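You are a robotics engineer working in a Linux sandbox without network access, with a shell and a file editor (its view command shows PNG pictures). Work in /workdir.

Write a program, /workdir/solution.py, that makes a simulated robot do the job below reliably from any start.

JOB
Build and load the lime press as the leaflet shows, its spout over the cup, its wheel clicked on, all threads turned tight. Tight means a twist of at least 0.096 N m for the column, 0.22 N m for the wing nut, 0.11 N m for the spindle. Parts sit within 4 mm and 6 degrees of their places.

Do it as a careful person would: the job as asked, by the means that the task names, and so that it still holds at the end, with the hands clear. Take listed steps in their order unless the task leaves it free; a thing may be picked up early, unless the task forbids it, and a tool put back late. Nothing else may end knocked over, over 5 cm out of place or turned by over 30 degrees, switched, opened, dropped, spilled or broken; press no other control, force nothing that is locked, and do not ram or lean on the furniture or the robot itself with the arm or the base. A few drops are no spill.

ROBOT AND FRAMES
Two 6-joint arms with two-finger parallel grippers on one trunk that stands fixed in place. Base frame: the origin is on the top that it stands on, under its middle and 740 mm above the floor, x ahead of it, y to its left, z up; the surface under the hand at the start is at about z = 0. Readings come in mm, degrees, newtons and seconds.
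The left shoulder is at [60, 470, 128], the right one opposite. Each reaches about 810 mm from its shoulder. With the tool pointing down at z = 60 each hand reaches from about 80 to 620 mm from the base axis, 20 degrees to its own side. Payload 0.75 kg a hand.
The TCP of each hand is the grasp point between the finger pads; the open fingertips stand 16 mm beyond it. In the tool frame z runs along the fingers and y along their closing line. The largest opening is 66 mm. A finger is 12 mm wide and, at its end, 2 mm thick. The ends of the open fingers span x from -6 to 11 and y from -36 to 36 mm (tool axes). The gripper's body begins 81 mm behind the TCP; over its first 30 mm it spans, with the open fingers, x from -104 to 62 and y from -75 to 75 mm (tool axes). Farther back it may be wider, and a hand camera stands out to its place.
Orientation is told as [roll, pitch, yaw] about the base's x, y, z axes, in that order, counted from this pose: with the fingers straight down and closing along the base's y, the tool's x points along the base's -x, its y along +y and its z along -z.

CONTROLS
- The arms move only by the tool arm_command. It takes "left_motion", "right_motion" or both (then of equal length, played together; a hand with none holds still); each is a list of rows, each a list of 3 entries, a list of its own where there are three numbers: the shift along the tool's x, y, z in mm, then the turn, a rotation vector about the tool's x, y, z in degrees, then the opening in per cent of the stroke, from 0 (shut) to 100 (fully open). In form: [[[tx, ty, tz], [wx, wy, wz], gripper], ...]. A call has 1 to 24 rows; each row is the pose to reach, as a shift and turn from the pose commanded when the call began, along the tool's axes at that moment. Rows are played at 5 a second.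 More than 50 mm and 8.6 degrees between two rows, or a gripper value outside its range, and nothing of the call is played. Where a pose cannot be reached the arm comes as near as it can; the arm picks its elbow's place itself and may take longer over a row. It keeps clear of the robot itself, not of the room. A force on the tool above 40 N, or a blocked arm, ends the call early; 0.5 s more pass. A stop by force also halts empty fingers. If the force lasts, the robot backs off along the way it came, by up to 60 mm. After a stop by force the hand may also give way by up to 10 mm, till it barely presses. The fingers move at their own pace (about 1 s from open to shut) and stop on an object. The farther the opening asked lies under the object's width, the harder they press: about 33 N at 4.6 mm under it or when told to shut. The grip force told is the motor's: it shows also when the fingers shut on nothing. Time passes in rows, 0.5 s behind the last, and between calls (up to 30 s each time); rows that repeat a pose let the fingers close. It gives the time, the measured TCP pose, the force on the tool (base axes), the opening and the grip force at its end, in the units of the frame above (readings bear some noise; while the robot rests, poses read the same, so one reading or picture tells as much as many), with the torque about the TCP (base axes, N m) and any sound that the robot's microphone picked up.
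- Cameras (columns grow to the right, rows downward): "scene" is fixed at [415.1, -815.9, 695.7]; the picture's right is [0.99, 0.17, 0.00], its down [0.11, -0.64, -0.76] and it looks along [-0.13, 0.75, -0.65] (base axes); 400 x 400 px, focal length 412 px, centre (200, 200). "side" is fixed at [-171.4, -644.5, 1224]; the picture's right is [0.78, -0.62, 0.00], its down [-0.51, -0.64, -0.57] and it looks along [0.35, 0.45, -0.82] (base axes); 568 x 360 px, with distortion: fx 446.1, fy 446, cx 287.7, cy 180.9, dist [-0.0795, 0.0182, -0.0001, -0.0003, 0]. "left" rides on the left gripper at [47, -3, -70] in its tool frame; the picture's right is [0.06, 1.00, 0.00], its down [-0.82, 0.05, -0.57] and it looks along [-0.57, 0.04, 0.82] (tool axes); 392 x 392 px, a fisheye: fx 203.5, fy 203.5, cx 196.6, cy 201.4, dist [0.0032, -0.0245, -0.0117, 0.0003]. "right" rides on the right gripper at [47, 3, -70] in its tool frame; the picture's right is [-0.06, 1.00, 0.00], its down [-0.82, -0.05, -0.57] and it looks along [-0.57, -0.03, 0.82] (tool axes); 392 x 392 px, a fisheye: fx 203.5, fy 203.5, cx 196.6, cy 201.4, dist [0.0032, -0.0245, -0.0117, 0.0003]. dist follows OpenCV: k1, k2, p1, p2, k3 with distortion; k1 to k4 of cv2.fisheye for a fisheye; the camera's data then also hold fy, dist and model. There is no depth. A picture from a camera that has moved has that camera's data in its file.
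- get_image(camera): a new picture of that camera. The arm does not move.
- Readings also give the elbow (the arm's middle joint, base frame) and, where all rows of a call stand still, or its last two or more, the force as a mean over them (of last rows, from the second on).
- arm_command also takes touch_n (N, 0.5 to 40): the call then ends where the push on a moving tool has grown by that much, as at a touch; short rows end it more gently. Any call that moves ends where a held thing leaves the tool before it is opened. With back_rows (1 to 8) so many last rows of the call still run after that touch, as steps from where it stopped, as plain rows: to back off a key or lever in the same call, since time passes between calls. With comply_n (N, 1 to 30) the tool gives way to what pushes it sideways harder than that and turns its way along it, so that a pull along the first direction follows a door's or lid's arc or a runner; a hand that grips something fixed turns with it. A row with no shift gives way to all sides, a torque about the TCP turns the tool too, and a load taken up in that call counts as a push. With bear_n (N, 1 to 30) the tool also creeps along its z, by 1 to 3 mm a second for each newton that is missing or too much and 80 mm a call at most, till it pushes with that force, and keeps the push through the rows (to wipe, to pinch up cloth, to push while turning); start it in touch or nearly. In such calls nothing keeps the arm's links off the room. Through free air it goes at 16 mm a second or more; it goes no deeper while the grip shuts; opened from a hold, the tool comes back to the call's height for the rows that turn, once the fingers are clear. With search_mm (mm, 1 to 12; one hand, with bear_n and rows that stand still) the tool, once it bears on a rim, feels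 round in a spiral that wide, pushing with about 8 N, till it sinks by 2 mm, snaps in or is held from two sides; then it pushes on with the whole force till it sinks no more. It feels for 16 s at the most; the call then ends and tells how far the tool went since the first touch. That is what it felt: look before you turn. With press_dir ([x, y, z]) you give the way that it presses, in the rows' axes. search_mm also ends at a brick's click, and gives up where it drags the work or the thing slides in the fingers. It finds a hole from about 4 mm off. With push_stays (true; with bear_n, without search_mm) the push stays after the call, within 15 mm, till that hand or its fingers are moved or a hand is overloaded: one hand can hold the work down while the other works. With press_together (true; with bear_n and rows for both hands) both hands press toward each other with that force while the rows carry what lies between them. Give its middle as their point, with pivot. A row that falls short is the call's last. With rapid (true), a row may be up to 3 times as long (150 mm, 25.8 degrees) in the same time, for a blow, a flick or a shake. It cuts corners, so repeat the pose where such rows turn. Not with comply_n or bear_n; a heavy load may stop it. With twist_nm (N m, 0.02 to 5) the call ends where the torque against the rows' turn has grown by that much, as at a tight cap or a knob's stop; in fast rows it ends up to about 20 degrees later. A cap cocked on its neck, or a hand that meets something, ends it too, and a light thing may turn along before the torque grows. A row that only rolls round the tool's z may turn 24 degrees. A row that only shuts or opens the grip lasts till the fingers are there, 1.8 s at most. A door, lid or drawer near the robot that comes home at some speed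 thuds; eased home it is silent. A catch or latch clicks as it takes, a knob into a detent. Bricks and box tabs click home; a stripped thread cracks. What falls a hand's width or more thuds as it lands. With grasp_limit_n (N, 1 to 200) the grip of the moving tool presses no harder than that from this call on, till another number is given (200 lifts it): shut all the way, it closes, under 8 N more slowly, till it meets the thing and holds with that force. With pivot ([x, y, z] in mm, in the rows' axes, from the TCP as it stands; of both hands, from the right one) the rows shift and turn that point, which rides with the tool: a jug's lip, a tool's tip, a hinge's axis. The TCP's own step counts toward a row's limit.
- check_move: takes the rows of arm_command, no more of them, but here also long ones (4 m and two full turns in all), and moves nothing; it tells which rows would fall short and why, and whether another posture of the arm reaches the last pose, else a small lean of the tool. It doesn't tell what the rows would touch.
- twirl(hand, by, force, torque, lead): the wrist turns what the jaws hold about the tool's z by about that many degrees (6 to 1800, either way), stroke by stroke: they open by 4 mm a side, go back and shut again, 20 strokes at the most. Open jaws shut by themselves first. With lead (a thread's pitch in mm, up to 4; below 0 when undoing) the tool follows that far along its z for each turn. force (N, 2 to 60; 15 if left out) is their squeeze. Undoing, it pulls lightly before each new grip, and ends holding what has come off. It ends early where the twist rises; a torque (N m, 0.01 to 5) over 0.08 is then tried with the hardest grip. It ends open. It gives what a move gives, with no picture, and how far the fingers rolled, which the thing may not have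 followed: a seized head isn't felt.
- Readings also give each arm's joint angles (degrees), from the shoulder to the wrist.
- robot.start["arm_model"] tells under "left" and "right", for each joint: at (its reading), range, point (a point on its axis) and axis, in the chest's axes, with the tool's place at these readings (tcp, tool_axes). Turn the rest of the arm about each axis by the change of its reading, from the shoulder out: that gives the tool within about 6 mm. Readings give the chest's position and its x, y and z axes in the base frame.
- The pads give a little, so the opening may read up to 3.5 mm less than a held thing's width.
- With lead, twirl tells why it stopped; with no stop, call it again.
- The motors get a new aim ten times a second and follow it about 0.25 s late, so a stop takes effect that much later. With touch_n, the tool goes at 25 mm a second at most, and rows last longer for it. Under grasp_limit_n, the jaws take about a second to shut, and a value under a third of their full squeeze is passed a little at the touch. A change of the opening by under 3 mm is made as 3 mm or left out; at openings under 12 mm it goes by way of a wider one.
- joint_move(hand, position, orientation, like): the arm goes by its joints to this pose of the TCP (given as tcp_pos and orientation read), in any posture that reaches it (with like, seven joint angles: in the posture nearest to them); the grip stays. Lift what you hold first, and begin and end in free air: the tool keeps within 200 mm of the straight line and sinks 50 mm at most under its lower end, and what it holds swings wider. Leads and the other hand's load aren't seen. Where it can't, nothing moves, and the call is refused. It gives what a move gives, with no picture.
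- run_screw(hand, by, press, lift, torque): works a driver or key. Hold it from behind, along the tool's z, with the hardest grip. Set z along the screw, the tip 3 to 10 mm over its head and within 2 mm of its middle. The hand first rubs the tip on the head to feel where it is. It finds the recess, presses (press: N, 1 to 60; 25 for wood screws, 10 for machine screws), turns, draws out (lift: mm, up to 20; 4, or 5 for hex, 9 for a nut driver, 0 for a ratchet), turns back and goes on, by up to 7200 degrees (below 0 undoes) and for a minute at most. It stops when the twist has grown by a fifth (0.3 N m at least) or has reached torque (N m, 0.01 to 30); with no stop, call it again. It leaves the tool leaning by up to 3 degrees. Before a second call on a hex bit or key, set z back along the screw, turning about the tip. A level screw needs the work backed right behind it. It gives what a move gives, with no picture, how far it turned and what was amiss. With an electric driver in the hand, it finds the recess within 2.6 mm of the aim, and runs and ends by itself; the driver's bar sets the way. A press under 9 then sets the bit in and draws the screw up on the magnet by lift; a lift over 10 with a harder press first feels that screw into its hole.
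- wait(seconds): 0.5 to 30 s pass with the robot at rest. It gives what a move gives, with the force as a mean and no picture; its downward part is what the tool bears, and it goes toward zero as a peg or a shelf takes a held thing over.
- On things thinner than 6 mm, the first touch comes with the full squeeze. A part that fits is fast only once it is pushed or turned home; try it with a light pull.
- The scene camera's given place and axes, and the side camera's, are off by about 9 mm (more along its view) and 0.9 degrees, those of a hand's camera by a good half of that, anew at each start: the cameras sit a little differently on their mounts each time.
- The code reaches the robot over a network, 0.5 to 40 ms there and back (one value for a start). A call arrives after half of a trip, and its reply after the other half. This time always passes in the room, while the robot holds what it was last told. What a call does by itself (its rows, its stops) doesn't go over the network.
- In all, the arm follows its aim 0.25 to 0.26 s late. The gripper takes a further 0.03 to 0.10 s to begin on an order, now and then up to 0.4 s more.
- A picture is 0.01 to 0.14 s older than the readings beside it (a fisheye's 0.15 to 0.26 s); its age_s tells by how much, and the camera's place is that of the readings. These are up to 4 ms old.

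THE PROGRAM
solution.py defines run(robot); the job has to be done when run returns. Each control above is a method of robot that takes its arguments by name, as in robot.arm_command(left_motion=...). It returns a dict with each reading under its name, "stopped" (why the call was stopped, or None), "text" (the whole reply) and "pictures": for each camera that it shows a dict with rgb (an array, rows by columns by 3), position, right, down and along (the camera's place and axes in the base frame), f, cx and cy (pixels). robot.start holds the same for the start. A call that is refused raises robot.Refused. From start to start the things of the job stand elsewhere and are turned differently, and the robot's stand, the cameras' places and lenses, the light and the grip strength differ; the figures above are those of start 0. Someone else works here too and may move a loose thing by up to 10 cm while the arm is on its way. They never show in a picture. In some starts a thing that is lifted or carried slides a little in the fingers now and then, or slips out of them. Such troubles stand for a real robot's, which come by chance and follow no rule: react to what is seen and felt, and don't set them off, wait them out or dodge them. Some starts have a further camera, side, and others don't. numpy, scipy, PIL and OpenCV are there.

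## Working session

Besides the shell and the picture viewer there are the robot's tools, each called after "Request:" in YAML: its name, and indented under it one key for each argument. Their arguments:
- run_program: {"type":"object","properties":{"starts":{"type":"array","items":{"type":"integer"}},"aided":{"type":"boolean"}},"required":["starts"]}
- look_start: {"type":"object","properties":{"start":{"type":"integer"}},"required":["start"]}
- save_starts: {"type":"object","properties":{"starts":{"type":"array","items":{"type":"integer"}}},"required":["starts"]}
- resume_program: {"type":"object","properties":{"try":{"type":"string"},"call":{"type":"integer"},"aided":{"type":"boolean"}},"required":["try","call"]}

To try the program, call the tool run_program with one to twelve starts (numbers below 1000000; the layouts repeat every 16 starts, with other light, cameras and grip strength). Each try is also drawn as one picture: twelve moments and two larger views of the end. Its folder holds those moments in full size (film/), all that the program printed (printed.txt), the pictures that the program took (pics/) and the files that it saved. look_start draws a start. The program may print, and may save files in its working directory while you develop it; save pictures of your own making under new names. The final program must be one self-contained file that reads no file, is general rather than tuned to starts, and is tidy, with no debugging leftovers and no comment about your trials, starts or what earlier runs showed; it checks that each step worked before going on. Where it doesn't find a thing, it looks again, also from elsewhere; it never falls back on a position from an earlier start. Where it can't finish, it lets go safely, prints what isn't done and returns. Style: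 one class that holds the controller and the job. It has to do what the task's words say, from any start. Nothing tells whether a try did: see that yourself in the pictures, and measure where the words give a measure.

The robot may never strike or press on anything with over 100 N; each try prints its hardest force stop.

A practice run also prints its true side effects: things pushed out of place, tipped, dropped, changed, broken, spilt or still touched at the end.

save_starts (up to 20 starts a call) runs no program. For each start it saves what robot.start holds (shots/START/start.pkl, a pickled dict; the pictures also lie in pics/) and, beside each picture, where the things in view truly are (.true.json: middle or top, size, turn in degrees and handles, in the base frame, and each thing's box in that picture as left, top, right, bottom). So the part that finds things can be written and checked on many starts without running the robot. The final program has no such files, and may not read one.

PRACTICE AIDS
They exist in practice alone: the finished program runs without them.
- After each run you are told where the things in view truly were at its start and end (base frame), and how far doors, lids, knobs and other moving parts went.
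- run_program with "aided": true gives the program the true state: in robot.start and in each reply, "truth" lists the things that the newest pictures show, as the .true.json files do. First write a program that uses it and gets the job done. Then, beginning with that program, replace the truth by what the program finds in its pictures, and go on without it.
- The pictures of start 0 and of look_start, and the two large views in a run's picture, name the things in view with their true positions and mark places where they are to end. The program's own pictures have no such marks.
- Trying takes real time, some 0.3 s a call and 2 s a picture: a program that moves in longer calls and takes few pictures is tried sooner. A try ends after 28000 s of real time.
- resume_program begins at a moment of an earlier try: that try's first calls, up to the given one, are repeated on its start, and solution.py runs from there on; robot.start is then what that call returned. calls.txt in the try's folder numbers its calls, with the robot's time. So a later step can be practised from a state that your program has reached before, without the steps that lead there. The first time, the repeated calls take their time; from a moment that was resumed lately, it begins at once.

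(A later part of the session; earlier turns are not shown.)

```bash
cd /workdir && cat src/a_geom.py src/b_vision.py src/c_parts.py
```

```text
"""Builds and loads the lime press with two arms, guided by the hand cameras."""
import contextlib
import itertools
from types import SimpleNamespace as Data

import cv2
import numpy as np
from scipy.spatial import ConvexHull

HANDS = ("left", "right")
OPEN = 66.0
DEBUG = True
X, Y, Z = np.eye(3)


# ---------------------------------------------------------------- poses (4 x 4, mm, degrees)

def unit(v):
    v = np.asarray(v, float)
    return v / (np.linalg.norm(v, axis=-1, keepdims=True) + 1e-12)


def norm(v):
    return float(np.linalg.norm(v))


def turn(vector):
    return cv2.Rodrigues(np.radians(np.asarray(vector, float)))[0]


def turn_vector(rotation):
    return np.degrees(cv2.Rodrigues(np.ascontiguousarray(rotation))[0].ravel())


def turn_onto(a, b):
    """The shortest turn that takes direction a to direction b."""
    axis = np.cross(a, b)
    return turn(unit(axis) * np.degrees(np.arctan2(norm(axis), np.dot(a, b))))


def angle(a, b):
    return float(np.degrees(np.arctan2(norm(np.cross(a, b)), np.dot(a, b))))


def heading(v):
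    return float(np.degrees(np.arctan2(v[1], v[0])))


def wrap(degrees, period=360):
    return (degrees + period / 2) % period - period / 2


def pose(position=(0, 0, 0), rotation=np.eye(3)):
    result = np.eye(4)
    result[:3, :3], result[:3, 3] = rotation, position
    return result


def inverse(frame):
    return pose(-frame[:3, :3].T @ frame[:3, 3], frame[:3, :3].T)


def place(frame, points):
    return np.asarray(points, float) @ frame[:3, :3].T + frame[:3, 3]


def moved(frame, shift):
    return pose(frame[:3, 3] + shift, frame[:3, :3])


def nudged(frame, step):
    """The frame shifted by step[:3] and turned about its origin by step[3:], in outer axes."""
    return pose(frame[:3, 3] + step[:3], turn(step[3:]) @ frame[:3, :3])


def difference(frame, other):
    """The step that nudges other onto frame."""
    return np.r_[frame[:3, 3] - other[:3, 3], turn_vector(frame[:3, :3] @ other[:3, :3].T)]


def swung(frame, centre, vector):
    rotation = turn(vector)
    return pose(centre + rotation @ (frame[:3, 3] - centre), rotation @ frame[:3, :3])


DOWN = np.diag([-1.0, 1.0, -1.0])


def tool_axes(yaw, lean=0.0):
    """Fingers down and closing level; a positive lean points them forward, away from the camera."""
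    return turn(Z * yaw) @ turn(-Y * lean) @ DOWN


# ---------------------------------------------------------------- the arms

UPPER_ARM, FOREARM, HAND_LENGTH = np.array([60.0, 0.0, 300.0]), 300.3, 199.8
WRIST_TO_TOOL = np.array([[0.0, 0.0, 1.0], [0.0, 1.0, 0.0], [-1.0, 0.0, 0.0]])
JOINT_PLAY = np.array([0.27, 0.55, 0.52, 0.2, 0.22, 0.36])
JOINT_LIMITS = np.array([[-170, -98, 24, -120, 18, -168], [170, 66, 172, 120, 121, 168]])


def arm_frames(shoulder, q):
    """Elbow, wrist, joint axes and tool pose for six joint angles (counted as on the right arm)."""
    waist = turn(Z * q[0])
    upper = waist @ turn(Y * q[1])
    fore = upper @ turn(Y * (q[2] - 90))
    rolled = fore @ turn(X * q[3])
    hand = rolled @ turn(Y * q[4])
    elbow = shoulder + upper @ UPPER_ARM
    wrist = elbow + fore[:, 0] * FOREARM
    axes = np.array([Z, waist[:, 1], waist[:, 1], fore[:, 0], rolled[:, 1], hand[:, 0]])
    return elbow, wrist, axes, pose(wrist + hand[:, 0] * HAND_LENGTH, hand @ turn(X * q[5]) @ WRIST_TO_TOOL)


def forward(shoulder, q):
    return arm_frames(shoulder, q)[3]


def joints_for(shoulder, tool):
    """Joint angles for a tool pose; beyond the reach the arm comes out straight."""
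    wrist = tool[:3, 3] - HAND_LENGTH * tool[:3, 2] - shoulder
    upper, bend = norm(UPPER_ARM), np.degrees(np.arctan2(UPPER_ARM[0], UPPER_ARM[2]))
    span = np.clip(norm(wrist), 20, upper + FOREARM - 1e-6)
    at_shoulder = np.degrees(np.arccos((upper ** 2 + span ** 2 - FOREARM ** 2) / (2 * upper * span)))
    at_elbow = np.degrees(np.arccos((upper ** 2 + FOREARM ** 2 - span ** 2) / (2 * upper * FOREARM)))
    q = [heading(wrist), angle(wrist, Z) - at_shoulder - bend, 180 - at_elbow + bend]
    m = (turn(Z * q[0]) @ turn(Y * (q[1] + q[2] - 90))).T @ tool[:3, :3] @ WRIST_TO_TOOL.T
    hand = [np.arctan2(m[1, 0], -m[2, 0]), np.arccos(np.clip(m[0, 0], -1, 1)), np.arctan2(m[0, 1], m[0, 2])]
    return np.r_[q, np.degrees(hand)]


def reach_to_spare(shoulder, tool):
    """How far a pose is from the end of the arm's reach (mm) or of a joint's range (degrees)."""
    q = joints_for(shoulder, tool)
    stretch = 603 - norm(tool[:3, 3] - HAND_LENGTH * tool[:3, 2] - shoulder)
    return min(stretch, np.delete(q - JOINT_LIMITS[0], 2).min(), (JOINT_LIMITS[1] - q).min())


def sag(shoulder, q):
    """How far the command has to lead each joint to carry the arm's own weight."""
    elbow, wrist, axes, tool = arm_frames(shoulder, q)
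    hand = place(tool, [-10, 0, -110])

    def lever(joint, pivot, mass):
        return axes[joint] @ np.cross(mass - pivot, -Z) / 300

    return -np.array([0, 0.2 * lever(1, shoulder, elbow) + 0.42 * lever(1, shoulder, hand),
                      0.52 * lever(2, elbow, hand), lever(3, wrist, hand), 0.75 * lever(4, wrist, hand), 0])


# ---------------------------------------------------------------- solids and their outlines

def circle(radius, z, centre=(0, 0), count=40):
    a = np.linspace(0, 2 * np.pi, count, endpoint=False)
    return np.c_[centre[0] + radius * np.cos(a), centre[1] + radius * np.sin(a), np.full(count, float(z))]


def solid(*corners):
    corners = np.vstack(corners).astype(float)
    faces = np.unique(np.round(ConvexHull(corners).equations, 5), axis=0)
    return Data(corners=corners, centre=corners.mean(0), faces=faces, low=corners.min(0), high=corners.max(0),
                hollow=None)


def cylinder(radius, low, high, centre=(0, 0)):
    count = 40 if radius > 12 else 24
    radius *= 1 + 3.3 / count ** 2
    return solid(circle(radius, low, centre, count), circle(radius, high, centre, count))


def box(xs, ys, zs):
    return solid(list(itertools.product(xs, ys, zs)))


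def hull(corners, eye):
    """Those corners that make the outline of a convex solid, in order."""
    rays = unit(corners - eye)
    mean = unit(rays.mean(0))
    for _ in range(20):
        worst = np.argmin(rays @ mean)
        if rays[worst] @ mean > 0.05:
            break
        mean = unit(mean + 0.2 * rays[worst])
    local = rays @ turn_onto(Z, mean + 1e-6 * X)
    flat = local[:, :2] / np.maximum(local[:, 2:], 0.01)
    return corners[cv2.convexHull(flat.astype(np.float32), returnPoints=False).ravel()]


def line_edges(chain, inside, eye, closed=True, spacing=0.011):
    """Samples along a chain of points, each as (point, point further on, point on the inner side)."""
    chain = np.vstack([chain, chain[:1]]) if closed else np.asarray(chain, float)
    run = np.r_[0, np.cumsum(np.linalg.norm(np.diff(unit(chain - eye), axis=0), axis=1) + 1e-9)]
    count = max(3, int(run[-1] / spacing))
    at = (np.arange(count) + 0.5) * run[-1] / count
    piece = np.searchsorted(run, at) - 1
    along = chain[piece + 1] - chain[piece]
    points = chain[piece] + along * ((at - run[piece]) / (run[piece + 1] - run[piece]))[:, None]
    return np.stack([points, points + 0.3 * unit(along), points + 0.3 * unit(inside - points)], 1)


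def hidden(points, eye, body):
    """Whether the solid lies between the eye and each point."""
    start = body.faces[:, :3] @ eye + body.faces[:, 3] + 0.15
    slope = (points - eye) @ body.faces[:, :3].T
    cross = -start / np.where(np.abs(slope) < 1e-9, 1e-9, slope)
    enter = np.where(slope < 0, cross, 0).max(1)
    leave = np.where(slope >= 0, cross, 1).min(1)
    return enter < leave


def gleam(form, eye, up, spacing=0.011):
    """The edges of the bands in which a round steel shape mirrors what is above it, and so looks grey."""
    pieces = []
    for body in form.solids:
        normal, ray = unit(body.corners * [1, 1, 0]), unit(body.corners - eye)
        facing = (ray * normal).sum(1, keepdims=True)
        lit = body.corners[(facing[:, 0] < 0.1) & ((ray - 2 * facing * normal) @ up > -0.1)]
        lit = lit if len(lit) > 3 else body.corners
        edges = line_edges(hull(lit, eye), lit.mean(0), eye, spacing=spacing)
        for other in form.solids:
            if other is not body:
                edges = edges[~hidden(edges[:, 0], eye, other)]
        pieces.append(edges)
    return np.vstack(pieces)


def outline(form, eye, spacing=0.011):
    """The visible edges of a shape: the outlines of its solids, the rims that face the eye and the floor of its hollow."""
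    pieces = []
    for body in form.solids:
        edges = line_edges(hull(body.corners, eye), body.centre, eye, spacing=spacing)
        for other in form.solids:
            if other is not body:
                edges = edges[~hidden(edges[:, 0], eye, other)]
        pieces.append(edges)
    for rim in form.rims:
        side = 1 if rim[0, 2] > 1 else -1
        if side * (eye[2] - rim[0, 2]) > 0.15 * norm(eye - rim.mean(0)):
            edges = line_edges(rim, rim.mean(0), eye, spacing=spacing)
            for body in form.solids:
                edges = edges[~hidden(edges[:, 0] + Z * 0.1 * side, eye, body)]
            on_outline = np.linalg.norm(edges[:, None, 0] - np.vstack(pieces)[:, 0], axis=2).min(1, initial=99.0)
            pieces.append(edges[on_outline > 0.55 * spacing * norm(eye - rim.mean(0))])
    if form.hollow and eye[2] > form.hollow[2] + 10:
        radius, floor, top = form.hollow
        edges = line_edges(circle(radius, floor), Z * floor, eye, spacing=spacing)
        at_top = edges[:, 0] + (eye - edges[:, 0]) * (top - floor) / (eye[2] - floor)
        pieces.append(edges[np.hypot(*at_top[:, :2].T) < radius - 1.5])
    return np.vstack(pieces)


# ---------------------------------------------------------------- pictures

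def to_pixels(lens, points):
    """Pixels of points given in the axes of a fisheye camera."""
    off_axis = np.hypot(points[..., 0], points[..., 1]) + 1e-9
    theta = np.minimum(np.arctan2(off_axis, points[..., 2]), 1.35)
    k, t = lens.dist, theta * theta
    scale = lens.f * theta * (1 + t * (k[0] + t * (k[1] + t * (k[2] + t * k[3])))) / off_axis
    return points[..., :2] * scale[..., None] + lens.centre


def project(view, points):
    return to_pixels(view.lens, (points - view.camera[:3, 3]) @ view.camera[:3, :3])


def sample(image, pixels, outside=0):
    flat = np.ascontiguousarray(pixels.reshape(-1, 2), np.float32)
    padded = np.zeros((-(-len(flat) // 1024) * 1024 or 1024, 2), np.float32)
    padded[:len(flat)] = flat
    values = cv2.remap(image, padded.reshape(-1, 1024, 2), None, cv2.INTER_LINEAR, borderValue=outside)
    return values.reshape(-1, *image.shape[2:])[:len(flat)].reshape(*pixels.shape[:-1], *image.shape[2:])


def paint(mask, lens, seen_at, solids):
    """Marks where solids appear, given their frame in the camera's axes."""
    for body in solids:
        corners = place(seen_at, body.corners)
        if corners[:, 2].max() > 5:
            rim = line_edges(hull(corners, np.zeros(3)), corners.mean(0), np.zeros(3), spacing=0.03)[:, 0]
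            cv2.fillPoly(mask, [np.round(to_pixels(lens, rim) * 8).astype(np.int32)], 1, shift=3)
    return mask


def grown(mask, pixels):
    return cv2.dilate(mask, cv2.getStructuringElement(cv2.MORPH_ELLIPSE, (2 * pixels + 1,) * 2))


def edge_hits(lens, image, blocked, edges, reach):
    """Looks across each edge sample for the picture's edge: place, outward normal and weight.

    In an image of one channel only a fall from the inside outward counts.
    """
    pixels = to_pixels(lens, edges)
    at, along = pixels[:, 0], unit(pixels[:, 1] - pixels[:, 0])
    normal = along[:, ::-1] * [1, -1]
    normal *= np.where(((pixels[:, 2] - at) * normal).sum(1) > 0, -1, 1)[:, None]
    steps = np.arange(-np.ceil(2 * reach) - 2, np.ceil(2 * reach) + 2.1) / 2
    line = at[:, None] + steps[:, None] * normal[:, None]
    profile = sum(sample(image, line + side * along[:, None]) for side in (-1, 0, 1)) / 3
    fall = profile[:, :-2] - profile[:, 2:]
    fall = np.linalg.norm(fall, axis=2) if fall.ndim == 3 else fall
    steps, rows = steps[1:-1], np.arange(len(at))
    peak = (fall[:, 1:-1] >= fall[:, :-2]) & (fall[:, 1:-1] >= fall[:, 2:])
    best = np.argmax(fall[:, 1:-1] * peak * np.exp(-0.7 * (steps[1:-1] / reach) ** 2), 1) + 1
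    left, top, right = fall[rows, best - 1], fall[rows, best], fall[rows, best + 1]
    offset = steps[best] + 0.25 * np.clip((right - left) / (2 * top - left - right + 1e-6), -2, 2)
    found = at + normal * offset[:, None]
    seen = (sample(blocked, at, 1) == 0)
    weight = np.clip(top - 0.3, 0, 1) * peak[rows, best - 1] * seen * (sample(blocked, found, 1) == 0)
    return found, normal, weight, seen


def fit(sights, frames_of, information, reaches, start=None):
    """Finds the parameters that lay model edges on picture edges, under a prior around zero.

    Each sight has lens, image, blocked and edges(eye); frames_of(x) gives the model's frame in
    the camera's axes for each of them.
    """
    x = np.zeros(len(information)) if start is None else start.copy()
    posterior, support, count = information, 0.0, 0
    for reach in reaches:
        frames = frames_of(x)
        shifted = [frames_of(x + 0.01 * axis) for axis in np.eye(len(x))]
        slopes, gaps, weights, seen = [], [], [], []
        for index, (sight, frame) in enumerate(zip(sights, frames)):
            edges = sight.edges(inverse(frame)[:3, 3])
            found, normal, weight, shown = edge_hits(sight.lens, sight.image, sight.blocked, place(frame, edges), reach)
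            points = np.array([place(each[index], edges[:, 0]) for each in [frames] + shifted])
            gap = ((to_pixels(sight.lens, points) - found) * normal).sum(2)
            slopes.append((gap[1:] - gap[0]).T * 100)
            gaps.append(gap[0]), weights.append(weight), seen.append(shown)
        slope, gap, weight, seen = np.vstack(slopes), np.hstack(gaps), np.hstack(weights), np.hstack(seen)
        step, noise = np.zeros(len(x)), max(0.9, reach / 2.5)
        for scale in np.geomspace(reach, max(0.45, reach / 6), 6):
            trust = weight / (1 + ((gap + slope @ step) / scale) ** 2) ** 1.5 / noise ** 2
            posterior = information + slope.T @ (slope * trust[:, None])
            step = -np.linalg.solve(posterior, slope.T @ (gap * trust) + information @ x)
        x = x + step
        count = int(seen.sum())
        support = float((np.minimum(2 * weight, 1) * (np.abs(gap + slope @ step) < 0.8)).sum() / max(count, 1))
    return Data(x=x, information=posterior, support=support, count=count)


def colour_image(rgb):
    return 6 * np.log(cv2.GaussianBlur(rgb.astype(np.float32), (0, 0), 0.7) + 40)


def edge_field(image):
    """Strength and direction of the edges in an image, the direction as a doubled angle."""
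    across, down = (cv2.Sobel(image, -1, *order, scale=0.125) for order in ((1, 0), (0, 1)))
    field = np.dstack([(across ** 2 - down ** 2).sum(2), (2 * across * down).sum(2)])
    strength = np.linalg.norm(field, axis=2, keepdims=True) + 1e-6
    return cv2.GaussianBlur(field / strength * np.clip(np.sqrt(strength) - 0.15, 0, 0.8), (0, 0), 0.8)


def red_image(rgb):
    r, g, b = cv2.split(cv2.GaussianBlur(rgb.astype(np.float32), (0, 0), 0.7))
    return 9 * (r - 2 * g + b) / (cv2.GaussianBlur(r, (0, 0), 4) + 80)


def grey_image(rgb):
    red, _, blue = cv2.split(np.log(cv2.GaussianBlur(rgb.astype(np.float32), (0, 0), 0.8) + 10))
    return 8 * (blue - red)


def slope_field(image):
    """The direction in which an image of one channel rises, shortened where it barely does."""
    image = cv2.GaussianBlur(image, (0, 0), 1.0)
    field = np.dstack([cv2.Sobel(image, -1, *order, scale=0.125) for order in ((1, 0), (0, 1))])
    return field / np.maximum(np.linalg.norm(field, axis=2, keepdims=True), 0.3)


def dark_image(rgb):
    return -colour_image(rgb.max(2))


FINGER_OUTLINE = np.array([[21, 25.7, -45.8], [8.85, 0.2, 14.2], [-1, 0.1, 14.2], [-23.7, 6.1, -49.8]])


def finger_edges(width):
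    pieces = []
    for side in (-1, 1):
        corners = (FINGER_OUTLINE + Y * width / 2) * [1, side, 1]
        inside = np.array([4, side * (width / 2 + 3), -8])
        for first, low, high, count in ((0, 0.25, 0.95, 12), (1, 0.15, 0.85, 4), (2, 0.04, 0.7, 12)):
            along = corners[first + 1] - corners[first]
            points = corners[first] + np.linspace(low, high, count)[:, None] * along
            pieces.append(np.stack([points, points + 0.3 * unit(along), points + 0.3 * unit(inside - points)], 1))
    return np.vstack(pieces)


def gripper_mask(lens, mount, width, size):
    """Where the gripper itself, or the rim of the lens, fills a hand camera's picture."""
    mask = np.ones(size, np.uint8)
    cv2.circle(mask, tuple(np.round(lens.centre).astype(int).tolist()), int(1.1 * lens.f), 0, -1)
    mask[int(lens.centre[1] + 0.58 * lens.f):] = 1
    mask[:2] = mask[:, :2] = mask[:, -2:] = 1
    for side in (-1, 1):
        corners = (FINGER_OUTLINE + Y * width / 2) * [1, side, 1]
        rim = np.vstack([np.linspace(a, b, 8) for a, b in zip(corners, corners[1:])])
        rim = to_pixels(lens, place(inverse(mount), rim))
        far = lens.centre[0] + side * size[1]
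        rim = np.vstack([[[far, rim[2, 1] - 12], rim[2] + [side * 25, -8]], rim[2:], [[far, size[0] * 2]]])
        cv2.fillPoly(mask, [np.round(rim).astype(np.int32)], 1)
    return mask


# ---------------------------------------------------------------- the parts (origin under the middle)

def shape(*solids, rims=(), hollow=None, cue=None, mark=None, faint=False, period=0, lies=(), tips=0, rests=()):
    """hollow: radius, floor and top of a well. cue: the material that shows on the solid mark (or on all).

    faint: on the bare table it has the table's colour. period: the turn about z after which it looks the same, 0 if round.
    lies: the tilts at which it rests when toppled. tips: a tilt from which it still rights itself.
    rests: for bright steel, the tilts and heights of its middle at which it can lie on the table and the boards.
    """
    height, solids[0].hollow = max(body.high[2] for body in solids), hollow
    return Data(solids=solids, rims=rims, hollow=hollow, cue=cue, marks=[mark] if mark else solids, faint=faint,
                period=period, lies=lies, tips=tips, rests=rests, height=height, middle=Z * height / 2,
                gleams=cue == "steel" and bool(lies))


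def wing(side):
    rim = ((7.5, 1), (13.3, 3.2), (19.5, 11.5), (18.6, 17.8), (15.2, 20.6), (10.5, 18), (7.3, 10))
    return solid([[side * x, y, z] for x, z in rim for y in (-1.6, 1.6)])


PLATE_TOP, RING_AT, PRESS_AT, STUD_SPAN, STUD_TOP = 18.0, -45.1, 22.9, 70.0, 34.0
LIME_ROOM, SURELY_IN = 4.6, 5.2
PEDESTAL = cylinder(30, PLATE_TOP, 60, (PRESS_AT, 0))
STUDS = [cylinder(3.7, PLATE_TOP, STUD_TOP, (PRESS_AT, side * STUD_SPAN)) for side in (1, -1)]
PLATE = box((-76.6, 76.6), (-99.1, 99.1), (10.6, PLATE_TOP))
BASE = shape(box((-78, 78), (-100, 100), (0, PLATE_TOP)), PEDESTAL, cylinder(27, PLATE_TOP, 25, (RING_AT, 0)), *STUDS)
LEAFLET = shape(solid([[x, y, z] for x, z in ((182, 0), (332, 260), (420, 0), (420, 260)) for y in (-232, 228)]))
TRAY = shape(box((-135, 135), (-120, 120), (0, 10)), box((81.6, 120.4), (-79.4, -40.6), (10, 41)),
             *(box((8, 52), (y - 4, y + 4), (10, 22)) for y in (-45, 45)),
             *(cylinder(4, 10, 25, (x, 88)) for x in (-95, -35)), cue="tray")
TABLE = box((-900, 900), (-900, 900), (-50, 0))
MAST = [cylinder(62, 0, 10), cylinder(60, 10, 45), cylinder(28, 45, 700)]
COLUMN_PLACES = np.array([[100.0, 85.0, 10.0], [100.0, 25.0, 10.0]])
BOARD = shape(box((-135, 135), (-120, 120), (0, 10)), cue="white")

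SHAPES = {
    "cup": shape(cylinder(21.9, 0, 36), rims=[circle(21.9, 36), circle(18.9, 36), circle(21.9, 0)], cue="blue",
                 mark=cylinder(21, 20, 36), lies=(90, 180), tips=28),
    "pan": shape(cylinder(41.9, 8.3, 27), cylinder(33, 0, 8.3), box((38, 59.5), (-6.2, 6.2), (11, 18.6)),
                 rims=[circle(41.5, 27)], hollow=(41.1, 11.2, 27), cue="grey", period=360),
    "disc": shape(cylinder(25.3, 1.5, 8), rims=[circle(4.6, 8)], cue="black"),
    "basket": shape(cylinder(29.2, 0, 62), rims=[circle(28.8, 62), circle(28.8, 0)], hollow=(27.6, 0, 62), cue="grey",
                    mark=cylinder(29, 45, 62), faint=True, lies=(90,), tips=22),
    "lime": shape(cylinder(22.6, 0, 12), rims=[circle(20.7, 12)], cue="green"),
    "plunger": shape(cylinder(25.3, 0.5, 10), cylinder(8.7, 10, 56), rims=[circle(8.7, 56), circle(25.3, 0.5)],
                     cue="wood", mark=cylinder(25, 6, 14), faint=True, lies=(110,), tips=34),
    "column": shape(cylinder(9.6, 0, 138.5), cylinder(3.9, 138.5, 167), rims=[circle(9.6, 138.5)], cue="steel",
                    mark=cylinder(9.6, 136, 144), faint=True, lies=(90,)),
    "crossbar": shape(box((-88, 88), (-15, 15), (0, 12)), cylinder(11.9, 12, 18), cue="red", period=180,
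                      rims=[circle(6.7, 18), *(circle(4.4, 12, (x, 0)) for x in (-STUD_SPAN, STUD_SPAN))]),
    "washer": shape(cylinder(11, 0, 3), rims=[circle(4.85, 3)], cue="steel"),
    "nut": shape(cylinder(7.8, 0, 9.6), wing(1), wing(-1), cue="brass", period=180, lies=(90, 119), tips=40),
    "spindle": shape(cylinder(5.8, 0, 50), cylinder(14, 50, 66), cylinder(5.6, 66, 78), cue="steel", lies=(81,),
                     rests=((81, 12), (81, 22), (69, 19), (93.5, 15.3))),
    "wheel": shape(solid(circle(28, 0), circle(28, 17), circle(26.3, 20), circle(22, 22)), cue="black"),
}
TOP_RIMS = {"washer": ((11, 3),), "nut": ((7.8, 9.6), (4.2, 9.6)), "spindle": ((14, 66), (5.6, 78))}


def crossbar_with(fitted):
    """The crossbar on the columns' studs, with the round bodies of parts on it, each given as kind and place."""
    studs = [(side * STUD_SPAN, 0) for side in (1, -1)]
    solids = [*SHAPES["crossbar"].solids, *(cylinder(3.9, 12, 28.5, at) for at in studs)]
    rims = [circle(6.7, 18), circle(11.9, 18), *(circle(3.6, 28.5, at) for at in studs),
            np.array([[-88.0, -15, 12], [88, -15, 12], [88, 15, 12], [-88, 15, 12]])]
    for kind, at in fitted:
        solids += [solid(body.corners + at) for body in SHAPES[kind].solids[:1 if kind == "nut" else None]]
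        rims += [circle(radius, z) + at for radius, z in TOP_RIMS[kind]]
    return shape(*solids, rims=rims)


PAD = np.array([3.0, 0.0, 16.5])
ANY_SPIN, LEANS = range(0, 360, 15), (0, 10, -10, 20, -20, 30, -30, 38, 46)


def grips(point, width, depth, squeeze=200, spins=ANY_SPIN, leans=LEANS, gap=16, cost=0, side=0, low=False):
    """Tool poses in a part's axes that hold it at a point, with the fingertips reaching depth beyond it.

    With a side of 90 or -90 the fingers close along the part's own axis. A low grip needs the tips on the floor.
    """
    return [Data(tool=pose(point - axes @ (PAD - Z * depth), axes), point=point, lean=lean, width=width, squeeze=squeeze,
                 depth=depth, low=low, side=side, opening=min(OPEN, width + gap), cost=cost + 0.25 * abs(lean))
            for spin in spins for lean in leans for axes in [turn(X * side) @ tool_axes(spin, lean)]]


GRIPS = {
    "cup": (grips(Z * 27, 43.8, 11, squeeze=9)
            + grips(Z * 18, 43.8, 8, squeeze=9, leans=(56, 68, 135, 146, -56, -68, -135, -146), cost=30)),
    "pan": [grip for at in range(50, 320, 20)
            for grip in grips(turn(Z * at) @ [41.2, 0, 22], 1.6, 6, spins=(at + 90, at - 90), leans=LEANS[:7], gap=20)],
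    "disc": grips(Z * 5.5, 50.6, 4, gap=12, leans=LEANS[:8]),
    "basket": grips(Z * 50, 58.4, 11, squeeze=20) + grips(Z * 35, 58.4, 9, squeeze=20, leans=(54, 66, -54, -66), cost=30),
    "lime": grips(Z * 9, 45.2, 4, squeeze=5, leans=LEANS[:8]),
    "plunger": grips(Z * 49, 17.4, 8) + grips(Z * 34, 17.4, 6, leans=(68, 78, 88, -68, -78, -88), cost=30),
    "column": (grips(Z * 126, 19.2, 13, leans=LEANS + (56, 64, 75, -48, -56, -64))
               + [grip for at in (108, 88) for grip in grips(Z * at, 19.2, 7, leans=(46, 56, 64, 75), gap=12, cost=30)]),
    "crossbar": grips(Z * 6.5, 30, 6, spins=(0, 180)),
    "washer": grips(Z * 1.5, 22, 3.5, low=True),
    "nut": (grips(Z * 5.5, 15.6, 4, spins=(0, 180))
            + grips(Z * 13, 39, 4.5, spins=(90, 270), leans=LEANS + (56,), gap=12)
            + grips(Z * 13, 39, 4.5, spins=(90, 270), leans=(75, 90, -75, -90), gap=12, cost=40)
            + [grip for side in (90, -90)
               for grip in grips(Z * 4.8, 9.6, -1, spins=(0, 180), leans=range(-45, 46, 15), gap=12, side=side)]),
    "spindle": (grips(Z * 58, 28, 8, leans=LEANS + (48, 56, -48, -56, -64)) + grips(Z * 58, 28, 8, leans=(64, 75), cost=15)
                + grips(Z * 38, 11.6, 4, leans=(64, 75, 90), gap=12, cost=40)),
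    "wheel": grips(Z * 12, 56, 8),
}


def base_edges(eye):
    """The edges at which the base's red falls off: round the plate, at the ring and at the studs."""
    plate = line_edges(hull(PLATE.corners, eye), PLATE.centre, eye, spacing=0.018)
    pieces = [plate[(np.abs(plate[:, 0, 0]) < 68) | (np.abs(plate[:, 0, 1]) < 90)]]
    out = circle(1, 0)
    along, near = np.cross(Z, out), out @ (eye - X * RING_AT) > 25
    for radius, side in ((24.0, -1), (26.7, 1)):
        points = X * RING_AT + out * radius + Z * (PLATE_TOP + 7.3 * (near == (side < 0)))[:, None]
        pieces.append(np.stack([points, points + 0.3 * along, points + 0.3 * side * out], 1))
    for stud in STUDS:
        edges = line_edges(hull(stud.corners, eye), stud.centre, eye)
        pieces.append(np.stack([edges[:, 0], edges[:, 1], 2 * edges[:, 0] - edges[:, 2]], 1))
    edges = np.vstack(pieces)
    return edges[~hidden(edges[:, 0], eye, PEDESTAL)]


# ---------------------------------------------------------------- room that the hand needs

def lattice(xs, ys, zs, spacing=16):
    axes = [np.linspace(low, high, int((high - low) / spacing) + 2) for low, high in (xs, ys, zs)]
    points = np.array(list(itertools.product(*axes)))
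    return points[((points == points.min(0)) | (points == points.max(0))).any(1)]


HAND_POINTS = np.vstack([lattice((-42, 24), (-76, 76), (-110, -76)), lattice((-104, -42), (-24, 24), (-145, -84)),
                         lattice((30, 62), (-12, 12), (-96, -70)), lattice((-30, 30), (-30, 30), (-200, -125), 25)])
FINGER_POINTS = np.vstack([lattice((back, front), (0, thick), (z, z + 0.01), 10)[::2] for z, back, front, thick in (
    (16.5, -1, 9, 2), (8, -4, 10, 4), (0, -7, 11, 7), (-12, -14, 12, 11), (-25, -22, 14, 14), (-40, -31, 17, 17),
    (-56, -40, 20, 19))])


def finger_points(width):
    right = FINGER_POINTS + Y * width / 2
    return np.vstack([right, right * [1, -1, 1]])


def surface_points(solids):
    points = []
    for body in solids:
        corners = body.corners[::max(1, len(body.corners) // 20)]
        for edge in ConvexHull(corners).simplices[:, :2]:
            a, b = corners[edge]
            points.append(np.linspace(a, b, int(norm(a - b) / 14) + 2))
    return np.unique(np.round(np.vstack(points), 1), axis=0)


def distance_to(obstacles, points):
    """The least distance of the points from any of these (frame, solids), at most 60 mm."""
    least = 60.0
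    for frame, solids in obstacles:
        local = (points - frame[:3, 3]) @ frame[:3, :3]
        for body in solids:
            near = local[((local > body.low - least) & (local < body.high + least)).all(1)]
            if len(near):
                gaps = (near @ body.faces[:, :3].T + body.faces[:, 3]).max(1)
                if body.hollow:
                    radius, floor, _ = body.hollow
                    gaps = np.maximum(gaps, np.minimum(radius - np.hypot(*near[:, :2].T), near[:, 2] - floor))
                least = min(least, gaps.min())
            if least < 0:
                return least
    return least


def distance_to_link(points, a, b):
    along = np.clip((points - a) @ (b - a) / norm(b - a) ** 2, 0, 1)
    return np.linalg.norm(points - a - along[:, None] * (b - a), axis=1).min()


def site(position, entry, step=2.0, release=0.0, yaw=0, sink=3.5, push=9.0, on=None, high=False, play=0.0,
         slack=(3.5, 4, 4, 5, 4)):
    """A seat in the base's axes, entered at the height entry; the hand lets go at the height release.

    The hand aims up to push past the entry. The load is in when it has sunk by sink under the rim; else it is tried a step aside.
    on: the loose part that it lies in. high: it is on the crossbar. play: how far a part can lie off its middle.
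    slack: how far a part may be seen aside, above, below, tilted and turned, and still count as seated.
    """
    return Data(at=pose(position, turn(Z * yaw)), entry=entry, step=step, release=release, sink=sink, push=push, on=on,
                play=play, slack=np.array(slack, float), high=high)


# How a threaded part is held (height on it, depth of the fingertips, shift along the pads, width, the widths that
# tell a good hold, opening, squeeze), its pitch, the rise of torque that tells the end of its thread and the torque,
# over the wrist's friction, that is tight.
THREADS = {
    "column": Data(height=126, depth=13, shift=0, width=19.2, held=(17, 21), opening=31, squeeze=16, pitch=1.25,
                   notice=0.06, tight=0.12),
    "nut": Data(height=6, depth=7, shift=1.5, width=15.6, held=(13.8, 16.2), opening=44, squeeze=200, pitch=1.25,
                notice=0.07, tight=0.31),
    "spindle": Data(height=58, depth=8, shift=0, width=28, held=(25.5, 31.5), opening=44, squeeze=14, pitch=5,
                    notice=0.08, tight=0.19),
}
```

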